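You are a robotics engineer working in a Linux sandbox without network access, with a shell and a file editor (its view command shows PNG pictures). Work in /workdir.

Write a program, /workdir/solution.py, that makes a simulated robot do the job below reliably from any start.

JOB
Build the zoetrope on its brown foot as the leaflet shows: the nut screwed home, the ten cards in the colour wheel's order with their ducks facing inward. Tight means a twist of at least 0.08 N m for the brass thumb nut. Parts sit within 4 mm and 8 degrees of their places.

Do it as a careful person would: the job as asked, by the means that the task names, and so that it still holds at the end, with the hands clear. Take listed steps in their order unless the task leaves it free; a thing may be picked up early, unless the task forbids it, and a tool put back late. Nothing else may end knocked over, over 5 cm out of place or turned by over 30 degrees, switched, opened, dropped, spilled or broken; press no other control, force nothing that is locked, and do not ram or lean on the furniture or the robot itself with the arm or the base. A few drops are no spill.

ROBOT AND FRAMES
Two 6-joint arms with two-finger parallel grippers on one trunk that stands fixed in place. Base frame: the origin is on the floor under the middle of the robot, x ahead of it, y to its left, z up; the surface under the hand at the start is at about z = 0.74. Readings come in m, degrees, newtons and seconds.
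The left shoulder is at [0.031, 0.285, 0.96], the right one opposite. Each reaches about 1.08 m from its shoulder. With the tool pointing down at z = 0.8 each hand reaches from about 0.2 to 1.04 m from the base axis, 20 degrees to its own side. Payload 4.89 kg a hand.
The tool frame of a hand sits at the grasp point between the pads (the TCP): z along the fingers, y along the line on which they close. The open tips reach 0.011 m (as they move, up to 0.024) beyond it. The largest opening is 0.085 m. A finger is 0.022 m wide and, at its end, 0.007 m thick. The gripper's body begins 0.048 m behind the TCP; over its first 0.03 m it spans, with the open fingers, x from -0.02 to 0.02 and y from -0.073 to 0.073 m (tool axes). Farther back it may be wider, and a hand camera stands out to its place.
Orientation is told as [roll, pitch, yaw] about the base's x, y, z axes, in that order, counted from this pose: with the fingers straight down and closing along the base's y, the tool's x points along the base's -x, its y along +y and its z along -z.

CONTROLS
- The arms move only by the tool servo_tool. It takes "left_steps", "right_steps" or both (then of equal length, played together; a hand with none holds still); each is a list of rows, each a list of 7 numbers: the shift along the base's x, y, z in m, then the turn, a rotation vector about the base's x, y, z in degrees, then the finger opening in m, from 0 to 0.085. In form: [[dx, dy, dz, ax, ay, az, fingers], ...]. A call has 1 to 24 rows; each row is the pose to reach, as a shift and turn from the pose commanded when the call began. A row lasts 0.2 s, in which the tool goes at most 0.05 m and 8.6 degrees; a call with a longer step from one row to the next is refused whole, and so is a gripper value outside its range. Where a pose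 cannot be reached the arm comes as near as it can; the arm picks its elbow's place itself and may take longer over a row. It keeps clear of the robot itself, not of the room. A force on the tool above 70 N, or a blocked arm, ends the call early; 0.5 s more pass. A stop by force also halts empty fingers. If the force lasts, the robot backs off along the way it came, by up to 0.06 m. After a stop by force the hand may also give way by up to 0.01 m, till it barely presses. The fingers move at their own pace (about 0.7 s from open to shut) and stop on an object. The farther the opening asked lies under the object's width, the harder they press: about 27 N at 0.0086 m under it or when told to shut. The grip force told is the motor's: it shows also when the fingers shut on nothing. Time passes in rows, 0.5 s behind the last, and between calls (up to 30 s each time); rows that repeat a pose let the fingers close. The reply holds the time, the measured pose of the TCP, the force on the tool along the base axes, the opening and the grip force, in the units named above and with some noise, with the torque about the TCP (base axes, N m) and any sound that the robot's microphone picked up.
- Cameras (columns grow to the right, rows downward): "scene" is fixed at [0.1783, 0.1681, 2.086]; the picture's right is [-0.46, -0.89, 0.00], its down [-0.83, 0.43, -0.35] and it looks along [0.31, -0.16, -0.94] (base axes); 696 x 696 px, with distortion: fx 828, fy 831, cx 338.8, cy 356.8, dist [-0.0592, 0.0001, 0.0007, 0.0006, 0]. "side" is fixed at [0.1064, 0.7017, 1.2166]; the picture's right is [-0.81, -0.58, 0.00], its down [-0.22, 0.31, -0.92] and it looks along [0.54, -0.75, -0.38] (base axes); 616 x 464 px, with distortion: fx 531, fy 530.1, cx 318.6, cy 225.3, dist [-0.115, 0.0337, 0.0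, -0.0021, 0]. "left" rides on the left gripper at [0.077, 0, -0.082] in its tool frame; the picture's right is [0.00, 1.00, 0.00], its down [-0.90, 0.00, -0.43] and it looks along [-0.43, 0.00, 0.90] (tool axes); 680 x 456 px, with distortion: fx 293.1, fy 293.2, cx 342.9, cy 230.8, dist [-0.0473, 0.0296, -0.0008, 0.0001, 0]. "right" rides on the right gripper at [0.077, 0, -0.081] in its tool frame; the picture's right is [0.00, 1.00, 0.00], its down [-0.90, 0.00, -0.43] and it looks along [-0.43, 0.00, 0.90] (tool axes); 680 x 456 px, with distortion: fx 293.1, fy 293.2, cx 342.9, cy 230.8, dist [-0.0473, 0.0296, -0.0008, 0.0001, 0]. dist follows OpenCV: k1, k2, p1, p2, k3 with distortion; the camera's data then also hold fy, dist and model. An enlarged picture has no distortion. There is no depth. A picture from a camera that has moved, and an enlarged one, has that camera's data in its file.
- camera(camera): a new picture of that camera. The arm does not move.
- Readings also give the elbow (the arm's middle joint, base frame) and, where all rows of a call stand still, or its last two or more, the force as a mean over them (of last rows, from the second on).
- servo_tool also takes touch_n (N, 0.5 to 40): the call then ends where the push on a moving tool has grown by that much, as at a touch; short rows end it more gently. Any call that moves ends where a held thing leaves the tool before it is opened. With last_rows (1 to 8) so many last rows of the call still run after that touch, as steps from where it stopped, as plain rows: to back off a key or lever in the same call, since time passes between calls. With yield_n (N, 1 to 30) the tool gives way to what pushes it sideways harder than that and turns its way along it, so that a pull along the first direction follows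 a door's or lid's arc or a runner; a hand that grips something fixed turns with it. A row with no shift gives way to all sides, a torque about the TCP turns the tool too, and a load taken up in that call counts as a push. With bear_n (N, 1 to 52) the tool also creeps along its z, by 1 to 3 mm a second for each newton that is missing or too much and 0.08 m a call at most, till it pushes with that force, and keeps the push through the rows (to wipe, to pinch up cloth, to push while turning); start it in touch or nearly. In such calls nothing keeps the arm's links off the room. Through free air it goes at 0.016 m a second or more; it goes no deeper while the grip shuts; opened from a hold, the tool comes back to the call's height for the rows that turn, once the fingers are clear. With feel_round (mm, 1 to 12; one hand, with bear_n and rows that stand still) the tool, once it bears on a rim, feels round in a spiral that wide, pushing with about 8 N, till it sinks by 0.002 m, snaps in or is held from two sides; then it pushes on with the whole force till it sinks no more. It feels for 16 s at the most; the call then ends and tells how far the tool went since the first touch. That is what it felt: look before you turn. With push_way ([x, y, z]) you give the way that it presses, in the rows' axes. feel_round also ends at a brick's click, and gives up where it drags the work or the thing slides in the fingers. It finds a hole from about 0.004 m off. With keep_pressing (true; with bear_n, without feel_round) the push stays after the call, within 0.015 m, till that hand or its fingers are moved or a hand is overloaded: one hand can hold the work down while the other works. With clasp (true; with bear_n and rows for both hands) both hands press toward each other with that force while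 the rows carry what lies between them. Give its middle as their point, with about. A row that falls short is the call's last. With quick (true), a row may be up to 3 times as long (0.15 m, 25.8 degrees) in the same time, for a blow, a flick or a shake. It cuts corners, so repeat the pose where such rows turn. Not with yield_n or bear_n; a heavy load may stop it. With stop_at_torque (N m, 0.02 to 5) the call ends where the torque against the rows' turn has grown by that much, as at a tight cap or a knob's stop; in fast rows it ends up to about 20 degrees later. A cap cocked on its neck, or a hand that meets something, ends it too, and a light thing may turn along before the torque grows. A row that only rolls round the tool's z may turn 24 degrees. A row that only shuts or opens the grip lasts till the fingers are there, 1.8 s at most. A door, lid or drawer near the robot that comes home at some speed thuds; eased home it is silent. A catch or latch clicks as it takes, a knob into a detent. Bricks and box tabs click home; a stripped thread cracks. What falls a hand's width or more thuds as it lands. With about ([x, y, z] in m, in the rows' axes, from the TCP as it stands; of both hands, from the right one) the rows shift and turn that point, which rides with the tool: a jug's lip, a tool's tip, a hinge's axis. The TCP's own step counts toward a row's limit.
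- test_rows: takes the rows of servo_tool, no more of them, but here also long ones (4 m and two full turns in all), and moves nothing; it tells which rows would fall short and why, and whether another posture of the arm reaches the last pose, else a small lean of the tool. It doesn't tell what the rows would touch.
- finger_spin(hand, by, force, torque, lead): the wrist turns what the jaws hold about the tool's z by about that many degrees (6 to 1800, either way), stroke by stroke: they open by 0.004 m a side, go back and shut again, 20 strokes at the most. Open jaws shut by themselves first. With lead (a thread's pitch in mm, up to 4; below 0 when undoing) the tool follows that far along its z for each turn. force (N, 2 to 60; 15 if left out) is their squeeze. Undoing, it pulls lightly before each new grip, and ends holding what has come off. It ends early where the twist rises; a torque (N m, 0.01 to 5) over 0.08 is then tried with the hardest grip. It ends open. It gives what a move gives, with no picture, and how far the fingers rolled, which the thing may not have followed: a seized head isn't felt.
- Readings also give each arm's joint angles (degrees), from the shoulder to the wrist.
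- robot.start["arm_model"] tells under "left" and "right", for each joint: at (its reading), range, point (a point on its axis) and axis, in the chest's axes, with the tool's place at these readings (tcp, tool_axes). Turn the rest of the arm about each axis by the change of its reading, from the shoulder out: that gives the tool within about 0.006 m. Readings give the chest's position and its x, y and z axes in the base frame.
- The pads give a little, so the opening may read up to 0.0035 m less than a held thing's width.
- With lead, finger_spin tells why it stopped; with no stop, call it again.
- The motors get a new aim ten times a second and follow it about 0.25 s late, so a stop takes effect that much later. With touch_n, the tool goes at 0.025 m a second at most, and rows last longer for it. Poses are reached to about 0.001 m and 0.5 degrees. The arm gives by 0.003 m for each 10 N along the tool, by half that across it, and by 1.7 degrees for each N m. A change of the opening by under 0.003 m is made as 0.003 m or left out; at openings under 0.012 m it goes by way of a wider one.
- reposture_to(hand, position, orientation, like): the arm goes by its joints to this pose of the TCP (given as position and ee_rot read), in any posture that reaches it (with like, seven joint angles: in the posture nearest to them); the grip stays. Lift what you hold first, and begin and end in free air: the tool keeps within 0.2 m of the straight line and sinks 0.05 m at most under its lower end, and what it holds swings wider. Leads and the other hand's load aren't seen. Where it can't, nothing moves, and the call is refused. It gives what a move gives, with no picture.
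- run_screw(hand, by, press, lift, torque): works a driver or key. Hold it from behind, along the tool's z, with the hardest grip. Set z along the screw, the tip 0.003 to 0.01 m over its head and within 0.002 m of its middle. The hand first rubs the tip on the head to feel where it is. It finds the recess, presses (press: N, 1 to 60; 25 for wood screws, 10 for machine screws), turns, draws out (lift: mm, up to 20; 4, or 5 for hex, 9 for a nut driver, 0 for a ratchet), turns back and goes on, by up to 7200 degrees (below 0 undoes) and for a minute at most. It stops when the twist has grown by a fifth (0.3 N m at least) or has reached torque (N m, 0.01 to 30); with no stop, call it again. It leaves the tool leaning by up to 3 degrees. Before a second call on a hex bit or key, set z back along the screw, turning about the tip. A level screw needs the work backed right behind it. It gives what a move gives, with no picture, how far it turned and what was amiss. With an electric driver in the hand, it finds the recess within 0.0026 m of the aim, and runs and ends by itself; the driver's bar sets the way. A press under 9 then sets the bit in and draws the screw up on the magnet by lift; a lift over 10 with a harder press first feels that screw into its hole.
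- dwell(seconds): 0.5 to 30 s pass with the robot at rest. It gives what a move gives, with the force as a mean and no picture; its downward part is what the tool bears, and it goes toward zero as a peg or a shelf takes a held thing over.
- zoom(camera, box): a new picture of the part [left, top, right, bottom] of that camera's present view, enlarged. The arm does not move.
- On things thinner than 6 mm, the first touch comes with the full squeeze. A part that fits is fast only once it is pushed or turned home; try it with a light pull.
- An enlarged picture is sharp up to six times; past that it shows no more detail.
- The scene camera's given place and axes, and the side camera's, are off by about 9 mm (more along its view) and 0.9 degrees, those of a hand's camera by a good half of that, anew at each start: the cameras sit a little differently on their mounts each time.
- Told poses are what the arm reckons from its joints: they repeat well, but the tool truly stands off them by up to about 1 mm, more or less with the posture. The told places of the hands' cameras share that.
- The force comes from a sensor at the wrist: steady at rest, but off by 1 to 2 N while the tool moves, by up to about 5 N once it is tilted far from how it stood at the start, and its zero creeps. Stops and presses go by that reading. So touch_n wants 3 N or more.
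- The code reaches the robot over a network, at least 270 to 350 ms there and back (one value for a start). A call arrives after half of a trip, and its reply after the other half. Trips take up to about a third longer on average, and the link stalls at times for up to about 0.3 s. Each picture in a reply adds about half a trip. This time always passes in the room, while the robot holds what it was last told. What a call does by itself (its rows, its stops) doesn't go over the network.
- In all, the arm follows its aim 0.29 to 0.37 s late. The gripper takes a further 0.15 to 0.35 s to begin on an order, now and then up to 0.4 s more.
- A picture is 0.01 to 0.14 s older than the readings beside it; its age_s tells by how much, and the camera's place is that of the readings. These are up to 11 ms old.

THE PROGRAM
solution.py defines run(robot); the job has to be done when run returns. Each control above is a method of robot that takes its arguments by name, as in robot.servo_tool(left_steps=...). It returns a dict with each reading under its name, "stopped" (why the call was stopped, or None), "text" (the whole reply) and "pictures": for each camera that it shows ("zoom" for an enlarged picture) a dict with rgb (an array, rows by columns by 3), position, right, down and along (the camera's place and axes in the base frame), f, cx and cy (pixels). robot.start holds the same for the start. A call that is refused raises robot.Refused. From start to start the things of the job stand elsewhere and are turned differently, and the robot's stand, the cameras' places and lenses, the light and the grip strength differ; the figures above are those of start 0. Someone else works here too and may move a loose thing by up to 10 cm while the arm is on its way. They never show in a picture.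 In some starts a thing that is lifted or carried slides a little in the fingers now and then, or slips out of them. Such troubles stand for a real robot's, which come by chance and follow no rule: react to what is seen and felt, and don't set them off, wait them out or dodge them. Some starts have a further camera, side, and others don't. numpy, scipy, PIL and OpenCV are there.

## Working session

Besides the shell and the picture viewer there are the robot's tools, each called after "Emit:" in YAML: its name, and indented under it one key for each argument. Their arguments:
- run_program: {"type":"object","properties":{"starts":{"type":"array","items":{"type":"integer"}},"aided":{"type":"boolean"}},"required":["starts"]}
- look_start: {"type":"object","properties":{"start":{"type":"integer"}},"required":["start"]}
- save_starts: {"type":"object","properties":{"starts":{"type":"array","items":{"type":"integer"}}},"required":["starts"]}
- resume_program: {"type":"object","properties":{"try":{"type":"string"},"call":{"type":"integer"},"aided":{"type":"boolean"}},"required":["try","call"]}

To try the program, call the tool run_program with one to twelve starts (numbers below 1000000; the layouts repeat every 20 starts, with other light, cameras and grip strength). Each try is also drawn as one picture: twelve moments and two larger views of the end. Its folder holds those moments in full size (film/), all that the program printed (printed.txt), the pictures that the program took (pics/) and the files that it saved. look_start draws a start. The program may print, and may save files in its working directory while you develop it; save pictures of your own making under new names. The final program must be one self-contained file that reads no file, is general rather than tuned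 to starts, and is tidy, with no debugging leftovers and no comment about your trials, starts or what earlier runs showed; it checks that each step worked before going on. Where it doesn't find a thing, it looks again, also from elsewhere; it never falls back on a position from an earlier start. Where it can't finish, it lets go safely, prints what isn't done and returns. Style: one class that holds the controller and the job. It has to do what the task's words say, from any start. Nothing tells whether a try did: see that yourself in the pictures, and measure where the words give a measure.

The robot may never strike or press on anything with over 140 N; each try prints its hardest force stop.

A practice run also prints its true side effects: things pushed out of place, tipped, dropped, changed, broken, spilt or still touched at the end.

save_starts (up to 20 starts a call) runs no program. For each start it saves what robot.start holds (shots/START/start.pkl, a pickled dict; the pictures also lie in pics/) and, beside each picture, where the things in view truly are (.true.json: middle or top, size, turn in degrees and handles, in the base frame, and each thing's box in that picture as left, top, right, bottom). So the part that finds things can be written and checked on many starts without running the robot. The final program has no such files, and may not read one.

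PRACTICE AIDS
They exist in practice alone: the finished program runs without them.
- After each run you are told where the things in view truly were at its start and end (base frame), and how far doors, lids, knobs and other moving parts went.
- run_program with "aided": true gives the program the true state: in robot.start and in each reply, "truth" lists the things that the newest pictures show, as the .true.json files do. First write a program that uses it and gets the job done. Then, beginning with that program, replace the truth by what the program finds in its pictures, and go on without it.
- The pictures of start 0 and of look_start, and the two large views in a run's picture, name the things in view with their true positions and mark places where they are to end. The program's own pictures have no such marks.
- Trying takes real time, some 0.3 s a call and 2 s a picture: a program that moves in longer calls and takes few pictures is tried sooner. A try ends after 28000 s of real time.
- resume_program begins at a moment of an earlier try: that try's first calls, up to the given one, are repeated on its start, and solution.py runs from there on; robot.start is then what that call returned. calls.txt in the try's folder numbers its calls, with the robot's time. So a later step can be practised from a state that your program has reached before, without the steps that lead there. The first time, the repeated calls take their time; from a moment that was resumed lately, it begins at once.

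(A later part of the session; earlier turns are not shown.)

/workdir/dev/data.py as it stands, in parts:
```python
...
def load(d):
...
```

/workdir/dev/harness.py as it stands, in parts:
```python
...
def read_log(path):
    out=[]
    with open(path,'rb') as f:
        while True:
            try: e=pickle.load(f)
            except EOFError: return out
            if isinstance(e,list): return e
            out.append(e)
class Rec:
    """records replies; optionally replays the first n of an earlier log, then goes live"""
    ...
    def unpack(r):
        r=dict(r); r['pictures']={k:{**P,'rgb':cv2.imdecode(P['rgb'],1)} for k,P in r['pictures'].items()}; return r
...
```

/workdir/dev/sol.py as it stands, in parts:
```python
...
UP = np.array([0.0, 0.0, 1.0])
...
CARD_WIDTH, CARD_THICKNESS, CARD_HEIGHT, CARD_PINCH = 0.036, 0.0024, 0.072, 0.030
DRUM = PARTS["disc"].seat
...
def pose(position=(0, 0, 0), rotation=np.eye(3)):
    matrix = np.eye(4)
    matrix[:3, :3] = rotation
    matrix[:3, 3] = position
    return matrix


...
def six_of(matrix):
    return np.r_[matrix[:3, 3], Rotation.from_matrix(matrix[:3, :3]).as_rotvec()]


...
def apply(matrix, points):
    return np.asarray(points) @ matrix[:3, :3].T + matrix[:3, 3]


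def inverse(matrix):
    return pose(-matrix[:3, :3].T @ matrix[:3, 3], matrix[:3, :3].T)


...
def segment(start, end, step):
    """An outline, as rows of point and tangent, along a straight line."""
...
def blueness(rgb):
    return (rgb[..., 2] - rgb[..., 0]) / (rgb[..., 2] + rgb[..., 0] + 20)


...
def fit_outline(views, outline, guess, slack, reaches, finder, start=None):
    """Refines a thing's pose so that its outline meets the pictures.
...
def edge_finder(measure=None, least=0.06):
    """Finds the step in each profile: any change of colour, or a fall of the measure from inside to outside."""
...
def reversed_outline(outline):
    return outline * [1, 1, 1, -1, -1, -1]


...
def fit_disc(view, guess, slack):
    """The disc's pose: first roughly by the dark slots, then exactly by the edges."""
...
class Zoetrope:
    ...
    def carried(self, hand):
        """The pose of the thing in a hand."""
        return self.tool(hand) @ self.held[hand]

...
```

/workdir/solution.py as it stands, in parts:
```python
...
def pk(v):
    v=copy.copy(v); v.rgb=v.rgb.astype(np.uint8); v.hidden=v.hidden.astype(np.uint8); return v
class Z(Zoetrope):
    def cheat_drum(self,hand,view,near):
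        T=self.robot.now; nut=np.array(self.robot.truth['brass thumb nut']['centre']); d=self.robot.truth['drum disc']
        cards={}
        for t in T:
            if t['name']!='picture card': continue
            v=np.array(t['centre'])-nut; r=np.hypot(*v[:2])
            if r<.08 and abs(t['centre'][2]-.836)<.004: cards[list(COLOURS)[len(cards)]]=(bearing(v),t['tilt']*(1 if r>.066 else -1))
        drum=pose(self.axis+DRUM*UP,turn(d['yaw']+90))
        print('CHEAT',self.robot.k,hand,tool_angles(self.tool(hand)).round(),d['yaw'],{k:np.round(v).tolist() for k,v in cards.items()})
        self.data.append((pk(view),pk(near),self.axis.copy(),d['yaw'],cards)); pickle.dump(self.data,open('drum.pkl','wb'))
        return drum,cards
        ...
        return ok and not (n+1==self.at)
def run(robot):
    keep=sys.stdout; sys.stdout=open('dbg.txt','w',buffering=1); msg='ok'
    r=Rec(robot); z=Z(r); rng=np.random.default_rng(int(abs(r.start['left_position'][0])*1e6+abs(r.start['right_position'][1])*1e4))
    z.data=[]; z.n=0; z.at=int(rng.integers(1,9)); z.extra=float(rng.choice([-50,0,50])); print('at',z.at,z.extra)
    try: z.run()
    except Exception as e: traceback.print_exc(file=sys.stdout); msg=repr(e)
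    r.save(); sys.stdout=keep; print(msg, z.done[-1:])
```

```bash
cd /workdir/runs; for d in 012_start*; do echo $d $(grep -h "in slot" $d/dbg.txt | sed 's/.*in slot \([-0-9.]*\).*/\1/' | tr '\n' ' '); done; for d in 015_start*; do echo $d $(grep -h "in slot" $d/dbg.txt | sed 's/.*in slot \[\(.*\)\] | tcp.*/\1/' | awk '{print $3}' | tr '\n' ' '); done; cd ../dev; python - <<'E'
import sys; sys.path.insert(0,'.')
from harness import *
L=read_log('../runs/015_start409/log.pkl')
for k in (223,224,232,233,312):
    n,kw,r=L[k]; print(k,{a:(len(b),np.round(b[0],4).tolist(),np.round(b[-1],4).tolist()) if 'steps' in a else b for a,b in kw.items()}); print(r['text'][:900]); print()
E
```

```text
012_start221 -1.6 -1.2 -1.2 -1.7 -1.2 -2.0 -2.0 -1.8 -1.4 -1.3
012_start222 -0.4 -1.0 -1.3 -1.0 -1.2 -0.9 -0.4 -1.0 -0.6 -1.2
012_start223 -1.2 -1.5 -1.4 -1.4 -0.6 -1.0 -1.6 -1.5 -0.8 -1.7
012_start224 -0.6 -1.1 -1.7 -1.1 -1.4 -1.4 -1.2 -1.2 -1.1 -1.0
012_start226 -1.2 -0.7 -0.7 -1.6 -1.4 -1.1 -1.1 -1.4 -1.8 -1.4
012_start227
012_start228 -1.7 -0.5 -2.1 -2.2 5.7 -1.8 -2.2 -2.1 -1.9 -1.3 -1.5
012_start229
012_start230 -0.9 -0.7 -1.5 -1.4 -1.9 -0.7 -1.7 -1.7 -1.5 -1.0
012_start231 -1.1 8.4 8.6 -1.4 -1.1 -1.3 -1.8 -2.1 -1.3 -10.8 -1.1 8.4 -1.1
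012_start233 -0.5 -0.9 -1.2 -0.6 -0.4 -0.7 -0.4 -1.0 0.1 -0.3
012_start238 -1.3 -1.0 -1.5 -1.7 -1.6 -1.4 -1.0 -1.9 -1.1 -1.5
015_start401
015_start407 0.6 -0.5 -1.3 -0.6 7.7 -1.2 8.5 -0.7 -1.4
015_start408 -1.4 -0.7 0.6 -0.9 -1.4 -0.8 -1.7 -1.2
015_start409 6.7 9.5 9.1 5.3 -0.2 6. 8.2 8. 8.8 10.5
015_start416 8.4 6.9 0.9 -1.5 -1.4 2.2 6.1 3.7 -1.1 8.2 -1.4 -1.5 5.9 2.2 6. -1.6 6.4 -1.2
015_start418 3.8 2.3 -1. 9.2 9.4 -1.2 -1.5 -1.3 -1.4 -1.2 -1.7 -2. 7.1 -1.3
223 {'right_steps': (3, [0.0006, -0.0, -0.0004, -0.0, 0.0, 0.0, 0.0], [0.0006, -0.0, -0.0004, -0.0, 0.0, 0.0, 0.0]), 'touch_n': 4}
time_s: 491.4
left_position: [0.6756, 0.1064, 1.0113]
left_ee_rot: [-19.9, -0.3, 0.0]
left_wrist_force: [-0.4, -0.8, 0.9]
left_mean force: [-0.56, -0.86, 0.96]
left_ft_torque: [0.14, -0.06, 0.01]
left_grip_width: 0.0853
left_finger_force: 0.1
left_joint angles: [8.8, 23.4, 0.0, 84.0, 111.0, 70.4, 9.4]
left_elbow: [0.2261, 0.3868, 1.35]
right_position: [0.6311, -0.128, 0.876]
right_ee_rot: [-2.9, 0.3, 10.3]
right_wrist_force: [0.0, -0.1, 0.9]
right_mean force: [-0.08, 0.0, 0.56]
right_ft_torque: [0.02, 0.01, 0.01]
right_grip_width: 0.0024
right_finger_force: 21.2
right_joint angles: [16.1, 28.7, 0.0, 94.4, 122.5, 92.8, 5.9]
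right_elbow: [0.2541, -0.357, 1.333]
right joints allow a turn about the tool's z of: [170.0, -180.0]
chest position: [-0.0, 0.0002, 0.9599]
chest axes: [[1.0, 0.0, 0.0], [0.0, 1.0, 0.0], [0.0, 0.0, 1.0]]

224 {'right_steps': (10, [0.0, -0.0001, -0.0015, -0.0, 0.0, 0.0, 0.0], [0.0002, -0.0006, -0.0135, -0.0, 0.0, 0.0, 0.0]), 'touch_n': 3}
time_s: 493.4
left_position: [0.6756, 0.1064, 1.0113]
left_ee_rot: [-19.9, -0.3, 0.0]
left_wrist_force: [-0.5, -0.9, 1.0]
left_ft_torque: [0.15, -0.07, 0.02]
left_grip_width: 0.0853
left_finger_force: 0.1
left_joint angles: [8.8, 23.4, 0.0, 84.0, 110.9, 70.4, 9.4]
left_elbow: [0.2261, 0.3868, 1.35]
right_position: [0.6314, -0.1282, 0.8713]
right_ee_rot: [-2.8, 0.4, 10.3]
right_wrist_force: [-0.5, 0.8, 0.5]
right_ft_torque: [0.05, 0.0, 0.02]
right_grip_width: 0.0024
right_finger_force: 20.9
right_joint angles: [16.1, 29.0, 0.0, 94.6, 123.0, 92.8, 5.8]
right_elbow: [0.2562, -0.3559, 1.3319]
right joints allow a turn about the tool's z of: [170.0, -180.0]
chest position: [-0.0, 0.0002, 0.9599]
chest axes: [[1.0, 0.0, 0.0], [0.0, 1.0, 0.0], [0.0, 0.0, 1.0]]
stopped in row 6 (right hand): the force on the tool changed by as much as was asked; the commanded pose now lies on the row's line, as 

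232 {'right_steps': (3, [0.0004, -0.0006, -0.004, -0.0, 0.0, 0.0, 0.0], [0.0004, -0.0006, -0.004, -0.0, 0.0, 0.0, 0.0]), 'touch_n': 4}
time_s: 504.6
left_position: [0.6756, 0.1064, 1.0113]
left_ee_rot: [-19.9, -0.3, 0.0]
left_wrist_force: [-0.6, -0.8, 1.2]
left_mean force: [-0.43, -1.06, 1.44]
left_ft_torque: [0.15, -0.09, 0.03]
left_grip_width: 0.0853
left_finger_force: 0.1
left_joint angles: [8.8, 23.4, 0.0, 84.0, 111.0, 70.4, 9.4]
left_elbow: [0.2261, 0.3868, 1.35]
right_position: [0.6311, -0.1292, 0.8769]
right_ee_rot: [-2.4, 0.5, 10.8]
right_wrist_force: [0.5, -0.3, 1.0]
right_mean force: [0.23, -0.1, 0.72]
right_ft_torque: [0.05, 0.08, 0.02]
right_grip_width: 0.0024
right_finger_force: 21.3
right_joint angles: [15.8, 28.5, 0.0, 94.5, 122.3, 92.4, 5.1]
right_elbow: [0.2531, -0.358, 1.333]
right joints allow a turn about the tool's z of: [170.0, -180.0]
chest position: [-0.0, 0.0002, 0.9599]
chest axes: [[1.0, 0.0, 0.0], [0.0, 1.0, 0.0], [0.0, 0.0, 1.0]]

233 {'right_steps': (10, [0.0, -0.0001, -0.0015, -0.0, 0.0, 0.0, 0.0], [0.0001, -0.0005, -0.0135, -0.0, 0.0, 0.0, 0.0]), 'touch_n': 3}
time_s: 506.4
left_position: [0.6756, 0.1064, 1.0113]
left_ee_rot: [-19.9, -0.3, 0.0]
left_wrist_force: [-0.5, -1.3, 1.3]
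left_ft_torque: [0.22, -0.07, 0.02]
left_grip_width: 0.0853
left_finger_force: 0.0
left_joint angles: [8.8, 23.4, 0.0, 84.0, 111.0, 70.4, 9.4]
left_elbow: [0.2261, 0.3868, 1.35]
right_position: [0.631, -0.1288, 0.8741]
right_ee_rot: [-2.3, 0.5, 10.8]
right_wrist_force: [0.4, 0.9, 1.0]
right_ft_torque: [0.04, 0.08, 0.02]
right_grip_width: 0.0024
right_finger_force: 21.0
right_joint angles: [15.8, 28.8, 0.0, 94.6, 122.6, 92.3, 5.1]
right_elbow: [0.255, -0.358, 1.333]
right joints allow a turn about the tool's z of: [170.0, -180.0]
chest position: [-0.0, 0.0002, 0.9599]
chest axes: [[1.0, 0.0, 0.0], [0.0, 1.0, 0.0], [0.0, 0.0, 1.0]]
stopped in row 5 (right hand): the force on the tool changed by as much as was asked; the commanded pose now lies on the row's line, as far 

312 {'right_steps': (10, [-0.0, -0.0001, -0.0015, -0.0, -0.0, -0.0, 0.0], [-0.0, -0.0005, -0.0135, -0.0, -0.0, -0.0, 0.0]), 'touch_n': 3}
time_s: 640.3
left_position: [0.6762, 0.1066, 1.0113]
left_ee_rot: [-20.0, 0.0, 0.2]
left_wrist_force: [-0.3, -1.4, 1.3]
left_ft_torque: [0.23, -0.04, 0.02]
left_grip_width: 0.0853
left_finger_force: 0.0
left_joint angles: [8.8, 23.6, 0.0, 83.8, 110.5, 70.2, 9.5]
left_elbow: [0.227, 0.387, 1.3501]
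right_position: [0.6194, -0.129, 0.8741]
right_ee_rot: [-2.4, 0.5, -0.8]
right_wrist_force: [-0.7, 1.0, 1.7]
right_ft_torque: [0.07, -0.11, 0.02]
right_grip_width: 0.0024
right_finger_force: 21.1
right_joint angles: [16.1, 27.7, 0.0, 96.2, 122.7, 92.2, 16.8]
right_elbow: [0.2481, -0.359, 1.3359]
right joints allow a turn about the tool's z of: [150.0, -190.0]
chest position: [-0.0, 0.0002, 0.9599]
chest axes: [[1.0, 0.0, 0.0], [0.0, 1.0, 0.0], [0.0, 0.0, 1.0]]
stopped in row 5 (right hand): the force on the tool changed by as much as was asked; the commanded pose now lies on the row's line, as 
```

```bash
cd /workdir/dev; grep -n "def measure_drum" -A36 sol012.py | head -70; grep -n "CARD_PINCH =\|CARD_PINCH *=" sol012.py; grep -n "^CARD_WIDTH" sol012.py; grep -n "def bring" -A20 sol012.py; grep -n "def calibrate" -A45 sol012.py | diff - <(grep -n "def calibrate" -A45 sol.py) | head -5; grep -h "drum\|in slot\| card " ../runs/012_start221/dbg.txt | head -14 | cut -c1-220
```

```text
1139:    def measure_drum(self, hand, view):
1140-        """The pose of the mounted disc."""
1141-        guess = pose(self.axis + PARTS["disc"].seat * UP)
1142-        place, _, share = fit_disc(self.close_up(hand, view, guess[:3, 3] + RIM * UP, 0.085), guess,
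1143-                                   [0.0015, 0.0015, 0.0005, 0.8, 0.8, 20])
1144-        self.say(hand, 'drum', (place[:3, 3] * 1000).round(1), 'yaw %.1f tilt %.1f share %.2f' % (wrap(bearing(place[:3, 0]), 36), tilt_of(place), share))  #DBG
1145-        return place
1146-
1147-    def slot_pose(self, drum, way):
1148-        """The pose for a card in the slot nearest to this bearing: duck inward, leaning in a little."""
1149-        step = 36 * round((way - bearing(drum[:3, 0])) / 36)
1150-        slot = drum @ pose(rotation=turn(step)) @ pose([SLOT_RADIUS, 0, SLOT_FLOOR + 0.004], turn(90))
1151-        return slot @ pose(rotation=turn(roll=-2.3)) @ pose([0, 0, -0.004])
1152-
1153-    def measure_card(self, watch, held):
1154-        """Where the card sits in the right hand's fingers, as the left camera sees it."""
1155-        guess = self.tool("right") @ held
1156-        near = self.close_up("left", watch, apply(guess, 0.03 * UP), 0.06)
1157-        start = best_guess(near, card_outline(), guess @ raster(spread(0.01, 0.001), 0, spread(0.012, 0.001), 0, spread(16, 2), 0), 0.0008)
1158-        place, _, share = fit_outline([near], card_outline(), guess, [0.005, 0.0002, 0.005, 0.2, 8, 0.2],
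1159-                                      (0.002, 0.001, 0.0006), edge_finder(least=0.03), start)
1160-        self.say("right", 'card', (six_of(inverse(guess) @ place) * [1e3, 1e3, 1e3, 57.3, 57.3, 57.3]).round(1), 'share %.2f' % share, card_colour(near, place, (0.004, 0.008, 0.012)))  #DBG
1161-        return inverse(self.tool("right")) @ place if share > 0.4 else held
1162-
1163-    def set_card(self, colour, watch, way, last):
1164-        hand, place = "right", self.rack[colour]
1165-        held = pose([0, 0, CARD_HEIGHT - CARD_PINCH + tip_reach(0)], DOWN)
1166-        tool = place @ inverse(held)
1167-        self.opening[hand] = 0.016
1168-        self.travel(hand, shifted(tool, 0.03 * UP), 0.155, settle=2, apart=0.15)
1169-        self.look(hand)
1170-        self.move(hand, tool, step=0.005, touch_n=4)
1171-        self.set_fingers(hand, 0.0)
1172-        self.say(hand, 'gripped', colour)  #DBG
1173-        held[2, 3] = self.tool(hand)[2, 3] - RACK_FLOOR
1174-        del self.rack[colour]
1175-        if self.move(hand, shifted(self.tool(hand), 0.016 * UP), step=0.005, settle=0):  #DBG
36:CARD_WIDTH, CARD_THICKNESS, CARD_HEIGHT, CARD_PINCH = 0.036, 0.0024, 0.072, 0.020
36:CARD_WIDTH, CARD_THICKNESS, CARD_HEIGHT, CARD_PINCH = 0.036, 0.0024, 0.072, 0.020
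945:    def bring(self, hand, held, goal, drop=0.006, tolerance=0.0004):
946-        """Brings a held part down to a pose in steps, each of which corrects what the last one missed."""
947-        for rest in (drop, drop / 2, 0, 0, 0):
948-            target = shifted(goal, rest * UP)
949-            miss = (target - self.tool(hand) @ held)[:3, 3]
950-            if rest == 0 and np.hypot(*miss[:2]) < tolerance and abs(miss[2]) < 0.001:
951-                break
952-            here = self.tool(hand)
953-            wanted = target @ inverse(held)
954-            if np.linalg.norm(six_of(inverse(here) @ wanted)[3:]) < np.radians(0.7):
955-                wanted = shifted(here, miss)
956-            if self.move(hand, wanted, settle=2):
957-                break
958-        self.say(hand, 'brought', ((self.tool(hand) @ held - goal)[:3, 3] * 1000).round(2))  #DBG
959-
960-    def level_goal(self, hand, held, position):
961-        """A level pose there for a held round part, turned so that the arm is at ease."""
962-        def strain(goal):
963-            tool = goal @ inverse(held)
964-            return 0.002 * self.twist(hand, tool) - 10 * min(self.spare_reach(hand, tool), 0.05)
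965-
1,46c1,46
< 710:    def calibrate(self, hand):
< 711-        """Finds the board, and how the camera truly sits on the hand, from views with the wrist turned."""
< 712-        side = SIDE[hand]
< 713-        for x, y in ((-0.02, 0.2), (-0.08, 0.15), (0.02, 0.25)):
[203 448s] r drum [-59.9   0.   39.8] yaw -4.1 tilt 0.3 share 0.83 | tcp [-31.8 -77.5 167.6] [-0.1 -0.1  0. ] F [-0.8, -0.3, -0.3] w 0.0851
[213 470s] r drum [-59.8   0.   40. ] yaw -4.1 tilt 0.1 share 0.74 | tcp [-40.  -81.  143.6] [13.6 -2.5  0.3] F [-0.4, 0.0, 0.3] w 0.0023
[214 470s] r card [-1.  -0.1 -0.4  0.1  0.1  0.1] share 0.85 [ 1.1691 -0.2063] | tcp [-40.  -81.  143.6] [13.6 -2.5  0.3] F [-0.4, 0.0, 0.3] w 0.0023
[220 484s] r in slot -1.6 | tcp [-43.3 -60.7 120.7] [13.7 -2.6  0.3] F [-0.6, -0.1, 0.7] w 0.0023
[231 506s] r drum [-59.7   0.3  40. ] yaw -17.9 tilt 0.1 share 0.73 | tcp [-58.9 -83.2 143.9] [-0.2 -2.1 -0.2] F [-0.4, 0.1, 0.3] w 0.0023
[232 506s] r card [-1.  -0.1 -0.2  0.1 -0.1 -0. ] share 0.82 [ 0.7041 -0.8491] | tcp [-58.9 -83.2 143.9] [-0.2 -2.1 -0.2] F [-0.4, 0.1, 0.3] w 0.0023
[236 516s] r in slot -1.2 | tcp [-58.7 -63.2 120.7] [-0.1 -2.1 -0.1] F [-0.4, -0.7, 0.8] w 0.0023
[247 539s] r drum [-59.5   0.3  40.1] yaw -17.4 tilt 0.1 share 0.68 | tcp [-59.3 -83.1 143.3] [ 0.2 -2.1  0.1] F [-0.3, 0.0, 0.0] w 0.0023
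[248 539s] r card [-1.1 -0.  -0.   0.   0.3 -0. ] share 0.67 [ 0.3758 -2.045 ] | tcp [-59.3 -83.1 143.3] [ 0.2 -2.1  0.1] F [-0.3, 0.0, 0.0] w 0.0023
[253 551s] r in slot -1.2 | tcp [-57.8 -63.  120.1] [ 0.2 -2.1  0.2] F [-0.6, 0.1, 0.6] w 0.0023
[264 573s] r drum [-59.6   0.3  40. ] yaw -17.8 tilt 0.1 share 0.64 | tcp [-59.1 -83.5 144. ] [-0.  -2.2  0.1] F [-0.5, 0.2, 0.2] w 0.0023
[265 573s] r card [-1.4 -0.1 -0.8  0.1  0.1 -0. ] share 0.84 [-0.5065 -0.7952] | tcp [-59.1 -83.5 144. ] [-0.  -2.2  0.1] F [-0.5, 0.2, 0.2] w 0.0023
[269 583s] r in slot -1.7 | tcp [-57.9 -62.9 120.5] [-0.  -2.2  0.1] F [-0.7, -0.4, 0.1] w 0.0023
[280 604s] r drum [-59.7   0.4  40. ] yaw -17.7 tilt 0.1 share 0.58 | tcp [-58.5 -82.6 144.4] [-0.1 -2.   0. ] F [-0.4, -0.3, 0.5] w 0.0023
```

```bash
cd /workdir/runs; python - <<'E'
import re,glob,numpy as np
num=r'[-0-9.]+'
for d in sorted(glob.glob('012_start*'))+sorted(glob.glob('015_start*')):
    out=[];F=[]
    for l in open(d+'/dbg.txt'):
        m=re.search(r' drum \[\s*(%s)\s+(%s)'%(num,num),l)
        if m and 'band' not in l: dy=float(m[2])
        if 'in slot' in l:
            m=re.search(r'tcp \[\s*(%s)\s+(%s)\s+(%s)\s*\] \[\s*(%s)\s+(%s)\s+(%s)\s*\] F \[(%s), (%s), (%s)'%((num,)*9),l)
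            x,y,z,yaw,roll,pitch,fx,fy,fz=map(float,m.groups())
            L=76.5 if '012' in d else 66.5
            if abs(yaw)<3 and z<L+47: out.append(y+L*np.sin(np.radians(roll))-(dy-66.15)); F.append(fy)
    if out: print(d,np.round(out,1),'mean %.2f'%np.mean(out),'Fy',np.round(np.mean(F),1))
E
```

```text
012_start221 [-0.2  0.   0.  -0.4 -0.3 -0.   0.1  0.1 -0.2] mean -0.08 Fy -0.4
012_start222 [0.5 0.6 0.3 0.5 0.  0.  0.3 0.4] mean 0.34 Fy 0.8
012_start223 [-0.4  0.3  0.1  0.2  0.4  0.7  0.4  0.4  0.7] mean 0.32 Fy 1.5
012_start224 [0.5 0.7 0.2 0.7 0.1 0.1 0.6 0.  0.3] mean 0.37 Fy 0.7
012_start226 [-0.4 -0.3 -0.  -0.5 -0.3 -0.2 -0.3  0.1 -0.4] mean -0.25 Fy 0.1
012_start228 [-0.5 -0.7 -0.8 -0.6 -0.8 -0.6 -0.3 -0.7] mean -0.62 Fy -0.3
012_start230 [-0.4  0.4  0.   0.   0.2 -0.2 -0.2 -0.3 -0.2] mean -0.07 Fy -0.9
012_start231 [-0.7 -0.4 -0.4 -0.4 -0.1 -0.3 -1.5 -0.7] mean -0.56 Fy 0.0
012_start233 [1.1 1.  0.1 0.1 0.9 0.7 0.8 0.2 0.3] mean 0.58 Fy 0.9
012_start238 [-0.1 -0.2 -0.1  0.  -0.2  0.2  0.4 -0.2 -0.1] mean -0.02 Fy 0.1
015_start407 [ 0.6  0.8 -0.   1.   0.4] mean 0.58 Fy -0.3
015_start408 [ 0.6  0.5  0.4 -0.2  0.2  0.6  0.5] mean 0.38 Fy 0.5
015_start416 [-0.8 -0.9 -0.9 -0.6 -0.8 -0.5 -1. ] mean -0.79 Fy -1.0
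015_start418 [-0.4 -0.6 -0.7 -0.6 -0.7 -0.6 -0.6 -0.6 -0.5] mean -0.59 Fy -0.8
```

```bash
cd /workdir/dev; python - <<'E'
import sys; sys.path.insert(0,'.')
from harness import *
ims=[]
for run,ks in (('015_start409',(218,296)),('015_start416',(378,483))):
    L=read_log('../runs/%s/log.pkl'%run)
    for k in ks:
        while L[k][0]!='zoom': k+=1
        if run.endswith('416') and k==378: k=387
        print(k,L[k][1]); im=Rec.unpack(L[k][2])['pictures']['zoom']['rgb']; print(im.shape); ims.append(cv2.resize(im[...,::-1],(680,456)))
cv2.imwrite('m.jpg',np.vstack([np.hstack(ims[:2]),np.hstack(ims[2:])]))
E
```

```text
218 {'camera': 'right', 'box': [273, 104, 678, 375]}
(455, 680, 3)
296 {'camera': 'right', 'box': [274, 104, 674, 373]}
(455, 680, 3)
387 {'camera': 'right', 'box': [285, 93, 677, 356]}
(455, 680, 3)
483 {'camera': 'right', 'box': [285, 94, 676, 356]}
(455, 680, 3)
```

View /workdir/dev/m.jpg

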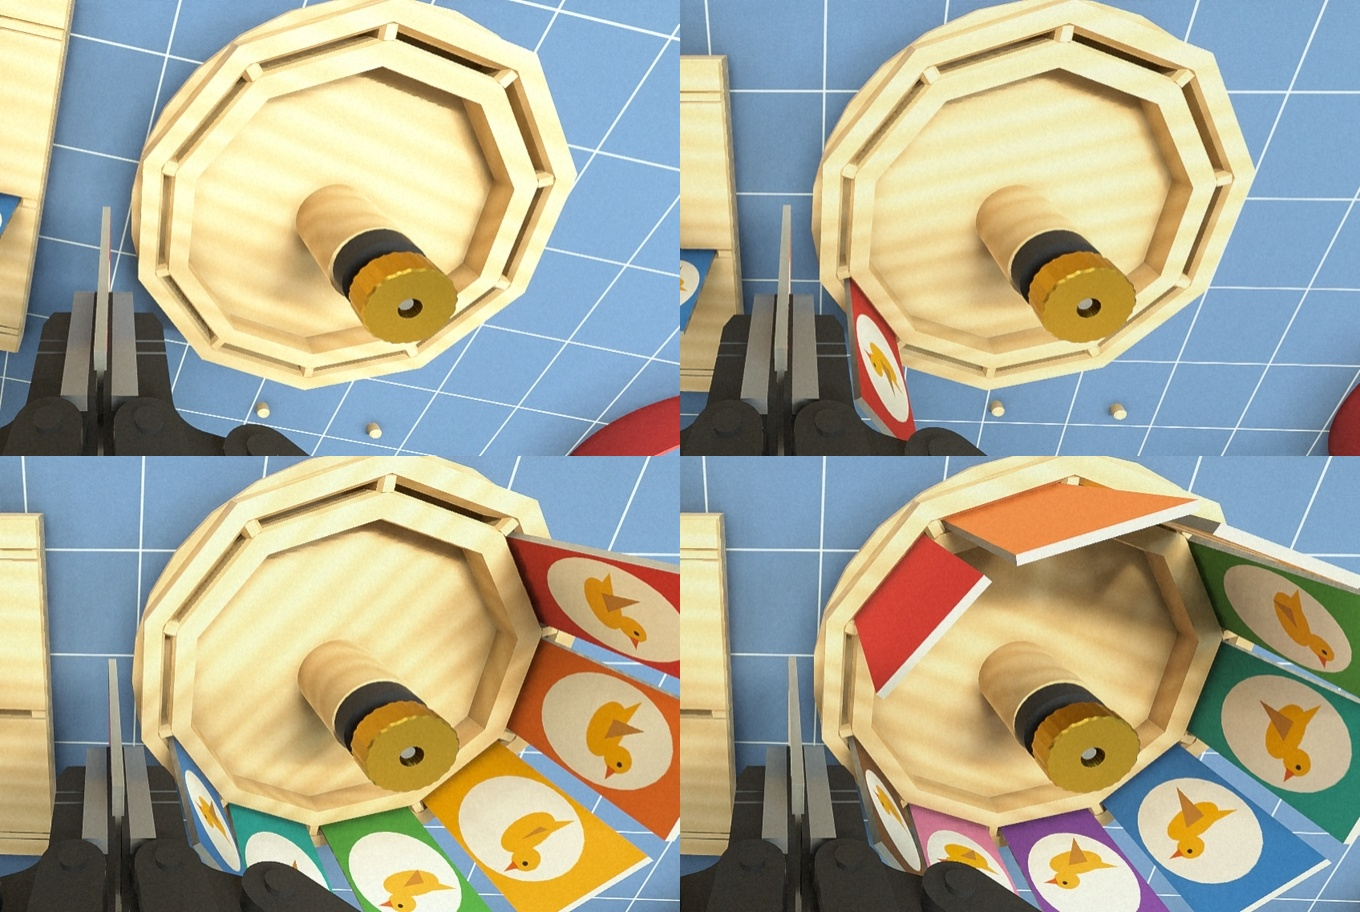

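```bash
cd /workdir/dev; cat > t31.py <<'E'
import sys,io,contextlib,pickle,copy; sys.path.insert(0,'/workdir/dev')
from harness import *
run=sys.argv[1]
src=open('/workdir/runs/%s/solution.py'%run).read().split('def run(robot)')[0].replace("pickle.dump(self.data,open('drum.pkl','wb'))","0")
exec(src)
out=[]; S=[]
class Y(Z):
    def close_up(self,hand,*a):
        v=super().close_up(hand,*a); self.last=getattr(self,'last',{}); self.last[hand]=v; return v
    def measure_card(self,watch):
        super().measure_card(watch); out.append((pk(self.last['right']),self.carried('right')))
    def height_on_spindle(self,hand,name):
        n=super().view_spindle; keep=[]
        self.view_spindle=lambda h:(keep.append(n(h)),keep[0])[1]
        h=super().height_on_spindle(hand,name); del self.view_spindle
        S.append((name,pk(keep[0][0]),pk(keep[0][1]),self.axis.copy(),h)); return h
r=Rec(None,replay='/workdir/runs/%s/log.pkl'%run); z=Y(r); rng=np.random.default_rng(int(abs(r.start['left_position'][0])*1e6+abs(r.start['right_position'][1])*1e4))
z.data=[]; z.n=0; z.at=int(rng.integers(1,9)); z.extra=float(rng.choice([-50,0,50]))
with contextlib.redirect_stdout(io.StringIO()):
    try: z.run()
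    except EOFError as e: pass
pickle.dump((out,S),open('edge_%s.pkl'%run[-3:],'wb')); print(run,len(out),len(S))
E
(for s in 401 407 408; do python t31.py 015_start$s; done) & (for s in 409 416 418; do python t31.py 015_start$s; done); wait
```

```text
Traceback (most recent call last):
  File "/workdir/dev/t31.py", line 17, in <module>
    r=Rec(None,replay='/workdir/runs/%s/log.pkl'%run); z=Y(r); rng=np.random.default_rng(int(abs(r.start['left_position'][0])*1e6+abs(r.start['right_position'][1])*1e4))
  File "/workdir/dev/harness.py", line 14, in __init__
    s.old=read_log(replay) if replay else None
          ~~~~~~~~^^^^^^^^
  File "/workdir/dev/harness.py", line 4, in read_log
    with open(path,'rb') as f:
         ~~~~^^^^^^^^^^^
FileNotFoundError: [Errno 2] No such file or directory: '/workdir/runs/<function run at 0x7f1a311e3c40>/log.pkl'
Traceback (most recent call last):
  File "/workdir/dev/t31.py", line 17, in <module>
    r=Rec(None,replay='/workdir/runs/%s/log.pkl'%run); z=Y(r); rng=np.random.default_rng(int(abs(r.start['left_position'][0])*1e6+abs(r.start['right_position'][1])*1e4))
  File "/workdir/dev/harness.py", line 14, in __init__
    s.old=read_log(replay) if replay else None
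          ~~~~~~~~^^^^^^^^
  File "/workdir/dev/harness.py", line 4, in read_log
    with open(path,'rb') as f:
         ~~~~^^^^^^^^^^^
FileNotFoundError: [Errno 2] No such file or directory: '/workdir/runs/<function run at 0x7f6dbef9fc40>/log.pkl'
Traceback (most recent call last):
  File "/workdir/dev/t31.py", line 17, in <module>
    r=Rec(None,replay='/workdir/runs/%s/log.pkl'%run); z=Y(r); rng=np.random.default_rng(int(abs(r.start['left_position'][0])*1e6+abs(r.start['right_position'][1])*1e4))
  File "/workdir/dev/harness.py", line 14, in __init__
    s.old=read_log(replay) if replay else None
          ~~~~~~~~^^^^^^^^
  File "/workdir/dev/harness.py", line 4, in read_log
    with open(path,'rb') as f:
         ~~~~^^^^^^^^^^^
FileNotFoundError: [Errno 2] No such file or directory: '/workdir/runs/<function run at 0x7f5c014dfc40>/log.pkl'
Traceback (most recent call last):
  File "/workdir/dev/t31.py", line 17, in <module>
    r=Rec(None,replay='/workdir/runs/%s/log.pkl'%run); z=Y(r); rng=np.random.default_rng(int(abs(r.start['left_position'][0])*1e6+abs(r.start['right_position'][1])*1e4))
  File "/workdir/dev/harness.py", line 14, in __init__
    s.old=read_log(replay) if replay else None
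          ~~~~~~~~^^^^^^^^
  File "/workdir/dev/harness.py", line 4, in read_log
    with open(path,'rb') as f:
         ~~~~^^^^^^^^^^^
FileNotFoundError: [Errno 2] No such file or directory: '/workdir/runs/<function run at 0x7f9a57567c40>/log.pkl'
Traceback (most recent call last):
  File "/workdir/dev/t31.py", line 17, in <module>
    r=Rec(None,replay='/workdir/runs/%s/log.pkl'%run); z=Y(r); rng=np.random.default_rng(int(abs(r.start['left_position'][0])*1e6+abs(r.start['right_position'][1])*1e4))
  File "/workdir/dev/harness.py", line 14, in __init__
    s.old=read_log(replay) if replay else None
          ~~~~~~~~^^^^^^^^
  File "/workdir/dev/harness.py", line 4, in read_log
    with open(path,'rb') as f:
         ~~~~^^^^^^^^^^^
FileNotFoundError: [Errno 2] No such file or directory: '/workdir/runs/<function run at 0x7f99a126fc40>/log.pkl'
Traceback (most recent call last):
  File "/workdir/dev/t31.py", line 17, in <module>
    r=Rec(None,replay='/workdir/runs/%s/log.pkl'%run); z=Y(r); rng=np.random.default_rng(int(abs(r.start['left_position'][0])*1e6+abs(r.start['right_position'][1])*1e4))
  File "/workdir/dev/harness.py", line 14, in __init__
    s.old=read_log(replay) if replay else None
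          ~~~~~~~~^^^^^^^^
  File "/workdir/dev/harness.py", line 4, in read_log
    with open(path,'rb') as f:
         ~~~~^^^^^^^^^^^
FileNotFoundError: [Errno 2] No such file or directory: '/workdir/runs/<function run at 0x7f6dcdb4bc40>/log.pkl'
```

```bash
cd /workdir/dev; sed -i 's/^run=sys.argv\[1\]/RUN=sys.argv[1]/; s/%run)/%RUN)/g; s/%run\[/%RUN[/; s/print(run,/print(RUN,/' t31.py; export OMP_NUM_THREADS=1; (for s in 401 407 408; do python t31.py 015_start$s; done) & (for s in 409 416 418; do python t31.py 015_start$s; done); wait
cat > t32.py <<'E'
import sys,pickle; sys.path.insert(0,'/workdir/dev')
from sol import *
np.set_printoptions(precision=2,suppress=True,linewidth=200)
x,y=-CARD_WIDTH/2,CARD_THICKNESS/2
E=np.vstack([segment((x,y,0.004),(x,y,0.03),0.001),segment((x,-y,0.03),(x,-y,0.004),0.001)])
for s in (407,408,409,416,418):
    out,S=pickle.load(open('edge_%d.pkl'%s,'rb'))
    for O in (E,reversed_outline(E)):
        R=[]
        for v,place in out:
            v.rgb=v.rgb.astype(np.float32); v.hidden=v.hidden.astype(np.float32)
            p,_,sh=fit_outline([v],O,place,[1e-5,0.001,1e-5,0.5,0.01,0.01],(0.002,0.001,0.0006),edge_finder(lambda c:-blueness(c),0.03))
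            R.append((six_of(inverse(place)@p)[1]*1e3,six_of(inverse(place)@p)[3]*57.3,sh))
        R=np.array(R); print(s,'y',R[:,0],'\n   roll',R[:,1],'\n   share',R[:,2])
E
python t32.py
```

```text
015_start401 0 2
015_start409 10 5
015_start407 9 5
015_start416 18 5
015_start408 8 5
015_start418 14 5
407 y [-0.36 -1.05 -0.79  0.    1.88  0.    1.73  1.66  0.  ] 
   roll [-0.33 -0.29 -0.26  0.   -0.17  0.   -0.17 -0.23  0.  ] 
   share [0.35 0.37 0.35 0.   0.5  0.   0.5  0.5  0.  ]
407 y [-0.3  -0.2   0.04 -0.39 -0.51 -0.29 -0.72 -0.79 -0.6 ] 
   roll [ 0.03 -0.52 -0.45 -0.18 -0.12 -0.04  0.17  0.15 -0.09] 
   share [0.5  0.4  0.38 0.25 0.5  0.5  0.81 0.77 0.5 ]
408 y [0. 0. 0. 0. 0. 0. 0. 0.] 
   roll [0. 0. 0. 0. 0. 0. 0. 0.] 
   share [0. 0. 0. 0. 0. 0. 0. 0.]
408 y [-0.1  -0.28 -0.03 -0.14  0.02 -0.01 -0.09 -0.37] 
   roll [-0.09 -0.    0.02 -0.01  0.2   0.01 -0.04  0.03] 
   share [0.5  0.5  0.5  0.5  0.79 0.5  0.5  0.5 ]
409 y [1.67 0.   1.53 0.   0.   1.51 0.   1.46 1.71 1.27] 
   roll [-0.67  0.   -0.73  0.    0.   -0.79  0.   -0.74 -0.74 -0.75] 
   share [0.56 0.   0.5  0.   0.   0.5  0.   0.5  0.5  0.5 ]
409 y [-0.7  -0.69 -0.82 -1.01 -0.52 -0.83 -0.49 -0.9  -0.65 -1.07] 
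   roll [-0.58 -0.63 -0.56 -0.14 -0.56 -0.38 -0.52 -0.63 -0.45 -0.54] 
   share [0.5  0.5  0.5  0.5  0.5  0.48 0.48 0.5  0.5  0.5 ]
416 y [-1.67  0.    0.    0.    1.16 -1.72 -1.48 -1.53 -1.77 -1.54 -1.96 -1.55  0.    0.    0.   -1.72 -1.8  -1.63] 
   roll [ 0.61  0.    0.    0.    0.01  0.36  0.05  0.04  0.08 -0.06 -0.    0.22  0.    0.    0.    0.49  0.56  0.57] 
   share [0.5  0.   0.   0.   0.23 0.5  0.5  0.5  0.5  0.5  0.5  0.5  0.   0.   0.   0.5  0.5  0.5 ]
416 y [0.71 0.52 0.45 0.59 0.56 0.66 0.91 0.86 0.63 0.87 0.44 0.84 0.52 0.42 0.49 0.67 0.77 0.92] 
   roll [ 0.54  0.54  0.55  0.53  0.55  0.29 -0.   -0.01  0.04 -0.12 -0.05  0.16  0.56  0.55  0.43  0.44 -0.08 -0.14] 
   share [0.5  0.5  0.5  0.5  0.5  0.5  0.5  0.5  0.5  0.75 0.5  0.5  0.5  0.5  0.5  0.5  0.5  0.56]
418 y [ 0.   -1.91  0.   -1.71  0.   -1.65 -1.98 -1.8  -1.95 -1.76 -1.89 -1.7  -1.93 -1.76] 
   roll [ 0.   -0.01  0.    0.02  0.    0.06  0.    0.04 -0.    0.04  0.05  0.11  0.03  0.07] 
   share [0.  0.5 0.  0.5 0.  0.5 0.5 0.5 0.5 0.5 0.5 0.5 0.5 0.5]
418 y [0.18 0.48 0.06 0.67 0.45 0.73 0.41 0.59 0.44 0.63 0.5  0.7  0.47 0.63] 
   roll [-0.14 -0.05  0.06 -0.04  0.08  0.02 -0.04 -0.01 -0.06  0.    0.01  0.08  0.01  0.04] 
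   share [0.5  0.5  0.5  0.5  0.5  0.5  0.5  0.5  0.5  0.5  0.5  0.52 0.54 0.5 ]
```

```bash
cd /workdir/dev; cat > t32.py <<'E'
import sys,pickle; sys.path.insert(0,'/workdir/dev')
from sol import *
np.set_printoptions(precision=2,suppress=True,linewidth=200)
x,y=-CARD_WIDTH/2,CARD_THICKNESS/2
A=segment((x,y,0.03),(x,y,0.004),0.001); B=segment((x,-y,0.004),(x,-y,0.03),0.001)
for s in (407,408,409,416,418):
    out,S=pickle.load(open('edge_%d.pkl'%s,'rb'))
    print(s,'cam',apply(inverse(out[0][1]),out[0][0].pose[:3,3])*1e3)
    for O in (A,B):
        R=[]
        for v,place in out:
            v.rgb=v.rgb.astype(np.float32); v.hidden=v.hidden.astype(np.float32)
            p,_,sh=fit_outline([v],O,place,[1e-5,0.001,1e-5,0.01,0.01,0.01],(0.002,0.001,0.0006),edge_finder(lambda c:-blueness(c),0.03))
            R.append((six_of(inverse(place)@p)[1]*1e3,six_of(inverse(place)@p)[3]*57.3,sh))
        R=np.array(R); print(s,'y',R[:,0],R[:,2].min())
E
python t32.py
```

```text
407 cam [-76.54   5.73 151.33]
407 y [ 0.58 -0.02  0.18 -0.15 -0.46 -0.27 -0.61 -0.66  0.02] 0.46153846153846156
407 y [-0.31 -0.99 -0.69 -0.8  -0.81 -0.6  -0.82 -0.9  -0.58] 1.0
408 cam [-87.33  -2.48 156.17]
408 y [-0.06 -0.27 -0.03 -0.13  0.13  0.   -0.07 -0.37] 1.0
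408 y [-0.52 -0.74 -0.59 -0.45 -0.14 -0.28 -0.42 -0.77] 0.9615384615384616
409 cam [-81.83   2.34 146.04]
409 y [-0.49 -0.45 -0.65 -0.42 -0.28 -0.57 -0.29 -0.68 -0.43 -0.84] 0.6538461538461539
409 y [-1.06 -1.03 -1.19 -0.99 -0.82 -1.16 -0.91 -1.26 -0.97 -1.46] 1.0
416 cam [-78.35  -2.13 154.89]
416 y [1.06 0.86 0.74 0.91 0.9  0.95 1.16 1.11 0.87 1.08 0.67 1.1  0.82 0.68 0.77 0.93 0.8  0.97] 1.0
416 y [0.5  0.33 0.24 0.37 0.33 0.58 0.9  0.85 0.61 0.87 0.44 0.79 0.32 0.24 0.33 0.53 0.42 0.59] 0.7307692307692307
418 cam [-72.58   4.14 146.26]
418 y [0.86 1.04 0.82 1.4  1.14 1.46 0.91 0.97 0.76 1.   1.12 1.13 0.98 1.16] 0.5384615384615384
418 y [0.22 0.49 0.03 0.68 0.42 0.73 0.41 0.59 0.45 0.62 0.49 0.67 0.46 0.61] 1.0
```

```bash
cd /workdir/dev; cat > t33.py <<'E'
import sys,pickle; sys.path.insert(0,'/workdir/dev')
from sol import *
np.set_printoptions(precision=2,suppress=True,linewidth=200)
ims=[]
for s in (401,407,408,409,416,418):
    out,S=pickle.load(open('edge_%d.pkl'%s,'rb'))
    for name,v,near,axis,h in S:
        if name!='disc': continue
        v.rgb=v.rgb.astype(np.float32); v.hidden=v.hidden.astype(np.float32)
        F=[fit_disc(v,pose(axis+(DRUM+up)*UP),[0.002,0.002,0.01,1,1,20]) for up in (0,.015,.03,.045)]
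        F+=[fit_disc(v,pose(axis+(DRUM+up)*UP),[0.0015,0.0015,0.001,.8,.8,20]) for up in (0,)]
        print(s,[(round(f[0][2,3]*1e3,1),round(f[2],2)) for f in F])
        ims.append(v.rgb[...,::-1].astype(np.uint8))
cv2.imwrite('m.jpg',np.vstack([np.hstack(ims[:2]),np.hstack(ims[2:4])]))
E
python t33.py; grep -h "on spindle" ../runs/01[345]*/dbg.txt | awk '{print $6,$9,$10,$12,$13,$14}' | sort | head -80 | column -c 200
```

```text
401 [(np.float64(40.3), 0.44), (np.float64(42.2), 0.3), (np.float64(68.4), 0.46), (np.float64(84.9), 0.14), (np.float64(40.2), 0.43)]
407 [(np.float64(39.6), 0.63), (np.float64(42.6), 0.4), (np.float64(68.4), 0.39), (np.float64(82.9), 0.17), (np.float64(39.6), 0.63)]
408 [(np.float64(39.7), 0.72), (np.float64(40.1), 0.71), (np.float64(68.2), 0.38), (np.float64(84.0), 0.14), (np.float64(39.7), 0.72)]
409 [(np.float64(39.7), 0.59), (np.float64(43.3), 0.25), (np.float64(68.0), 0.44), (np.float64(84.3), 0.17), (np.float64(39.7), 0.59)]
416 [(np.float64(39.7), 0.73), (np.float64(42.9), 0.35), (np.float64(68.4), 0.43), (np.float64(75.7), 0.24), (np.float64(39.7), 0.74)]
418 [(np.float64(39.8), 0.53), (np.float64(42.3), 0.43), (np.float64(68.4), 0.44), (np.float64(73.5), 0.23), (np.float64(39.8), 0.53)]bash: column: command not found
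```

View /workdir/dev/m.jpg

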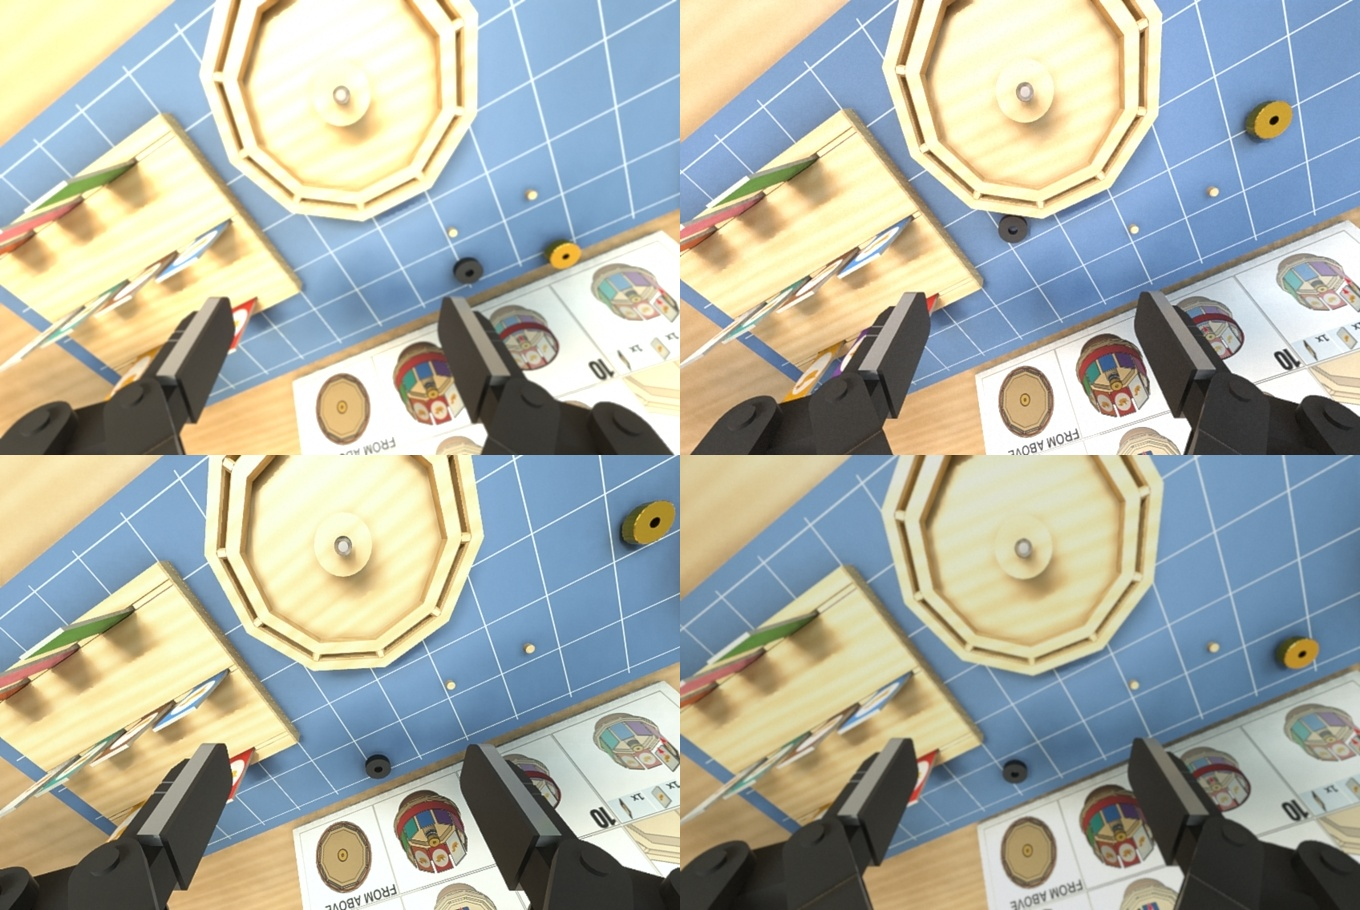

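```bash
cd /workdir/dev; cat > t34.py <<'E'
import sys,pickle,glob; sys.path.insert(0,'/workdir/dev')
from sol import *
np.set_printoptions(precision=2,suppress=True,linewidth=200)
G=[]
for f in sorted(glob.glob('../runs/*/drum.pkl')):
    for v,n,axis,yaw,cards in pickle.load(open(f,'rb')):
        for x in (v,n): x.rgb=x.rgb.astype(np.float32); x.hidden=x.hidden.astype(np.float32)
        G.append((f.split('/')[2],v,n,axis,yaw,cards))
if __name__=='__main__':
    print([(i,g[0][-3:],len(g[5])) for i,g in enumerate(G)])
    ims=[cv2.resize(G[int(i)][2].rgb[...,::-1].astype(np.uint8),(680,456)) for i in sys.argv[1:]]
    if ims: cv2.imwrite('m.jpg',np.vstack([np.hstack(ims[:2]),np.hstack(ims[2:4])]))
E
python t34.py
```

```text
[(0, '407', 0), (1, '407', 3), (2, '407', 3), (3, '407', 7), (4, '407', 7), (5, '407', 7), (6, '407', 7), (7, '407', 7), (8, '407', 7), (9, '408', 0), (10, '408', 1), (11, '408', 1), (12, '408', 3), (13, '408', 8), (14, '408', 8), (15, '408', 8), (16, '408', 8), (17, '408', 8), (18, '409', 0), (19, '409', 1), (20, '409', 1), (21, '416', 0), (22, '416', 3), (23, '416', 7), (24, '416', 7), (25, '416', 10), (26, '416', 10), (27, '416', 10), (28, '416', 10), (29, '418', 0), (30, '418', 1), (31, '418', 1), (32, '418', 3), (33, '418', 10), (34, '418', 10), (35, '418', 10)]
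```

```bash
cd /workdir/dev; python t34.py 3 25 33 35 >/dev/null; python - <<'E'
from t34 import *
for i in (3,25,33,35): print(G[i][5])
E
```

```text
{'red': (np.float64(162.38742215707614), 0), 'orange': (np.float64(125.83765295427824), 0), 'yellow': (np.float64(90.85509739626673), 0), 'green': (np.float64(55.0805979875423), -4), 'teal': (np.float64(18.99665415548854), -4), 'blue': (np.float64(-16.78264414527069), 0), 'purple': (np.float64(-53.31027716752417), -4)}
{'red': (np.float64(-124.41836447905625), 0), 'orange': (np.float64(-160.75047412731826), 0), 'yellow': (np.float64(163.81079374297303), -4), 'green': (np.float64(128.1075768775149), -4), 'teal': (np.float64(92.56377021146501), 0), 'blue': (np.float64(57.050784883409534), -4), 'purple': (np.float64(20.658910063307474), 0), 'pink': (np.float64(-15.101098161385424), 0), 'brown': (np.float64(-51.60483549675394), 4), 'white': (np.float64(-88.21008939175394), -3)}
{'red': (np.float64(-125.63980919808671), 0), 'orange': (np.float64(-161.565051177078), 0), 'yellow': (np.float64(161.84729411334885), -4), 'green': (np.float64(126.15818543980836), -4), 'teal': (np.float64(90.86805144974555), 0), 'blue': (np.float64(54.865806943084344), 0), 'purple': (np.float64(18.43494882292203), 0), 'pink': (np.float64(-16.782644145270723), 0), 'brown': (np.float64(-53.65254179111471), 0), 'white': (np.float64(-90.0), -4)}
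{'red': (np.float64(-125.83765295427833), 0), 'orange': (np.float64(-161.565051177078), 0), 'yellow': (np.float64(161.84729411334885), -4), 'green': (np.float64(125.83765295427833), 0), 'teal': (np.float64(90.86805144974555), 0), 'blue': (np.float64(54.865806943084344), 0), 'purple': (np.float64(18.711737875099793), 0), 'pink': (np.float64(-16.782644145270723), 0), 'brown': (np.float64(-53.65254179111471), 0), 'white': (np.float64(-90.0), -3)}
```

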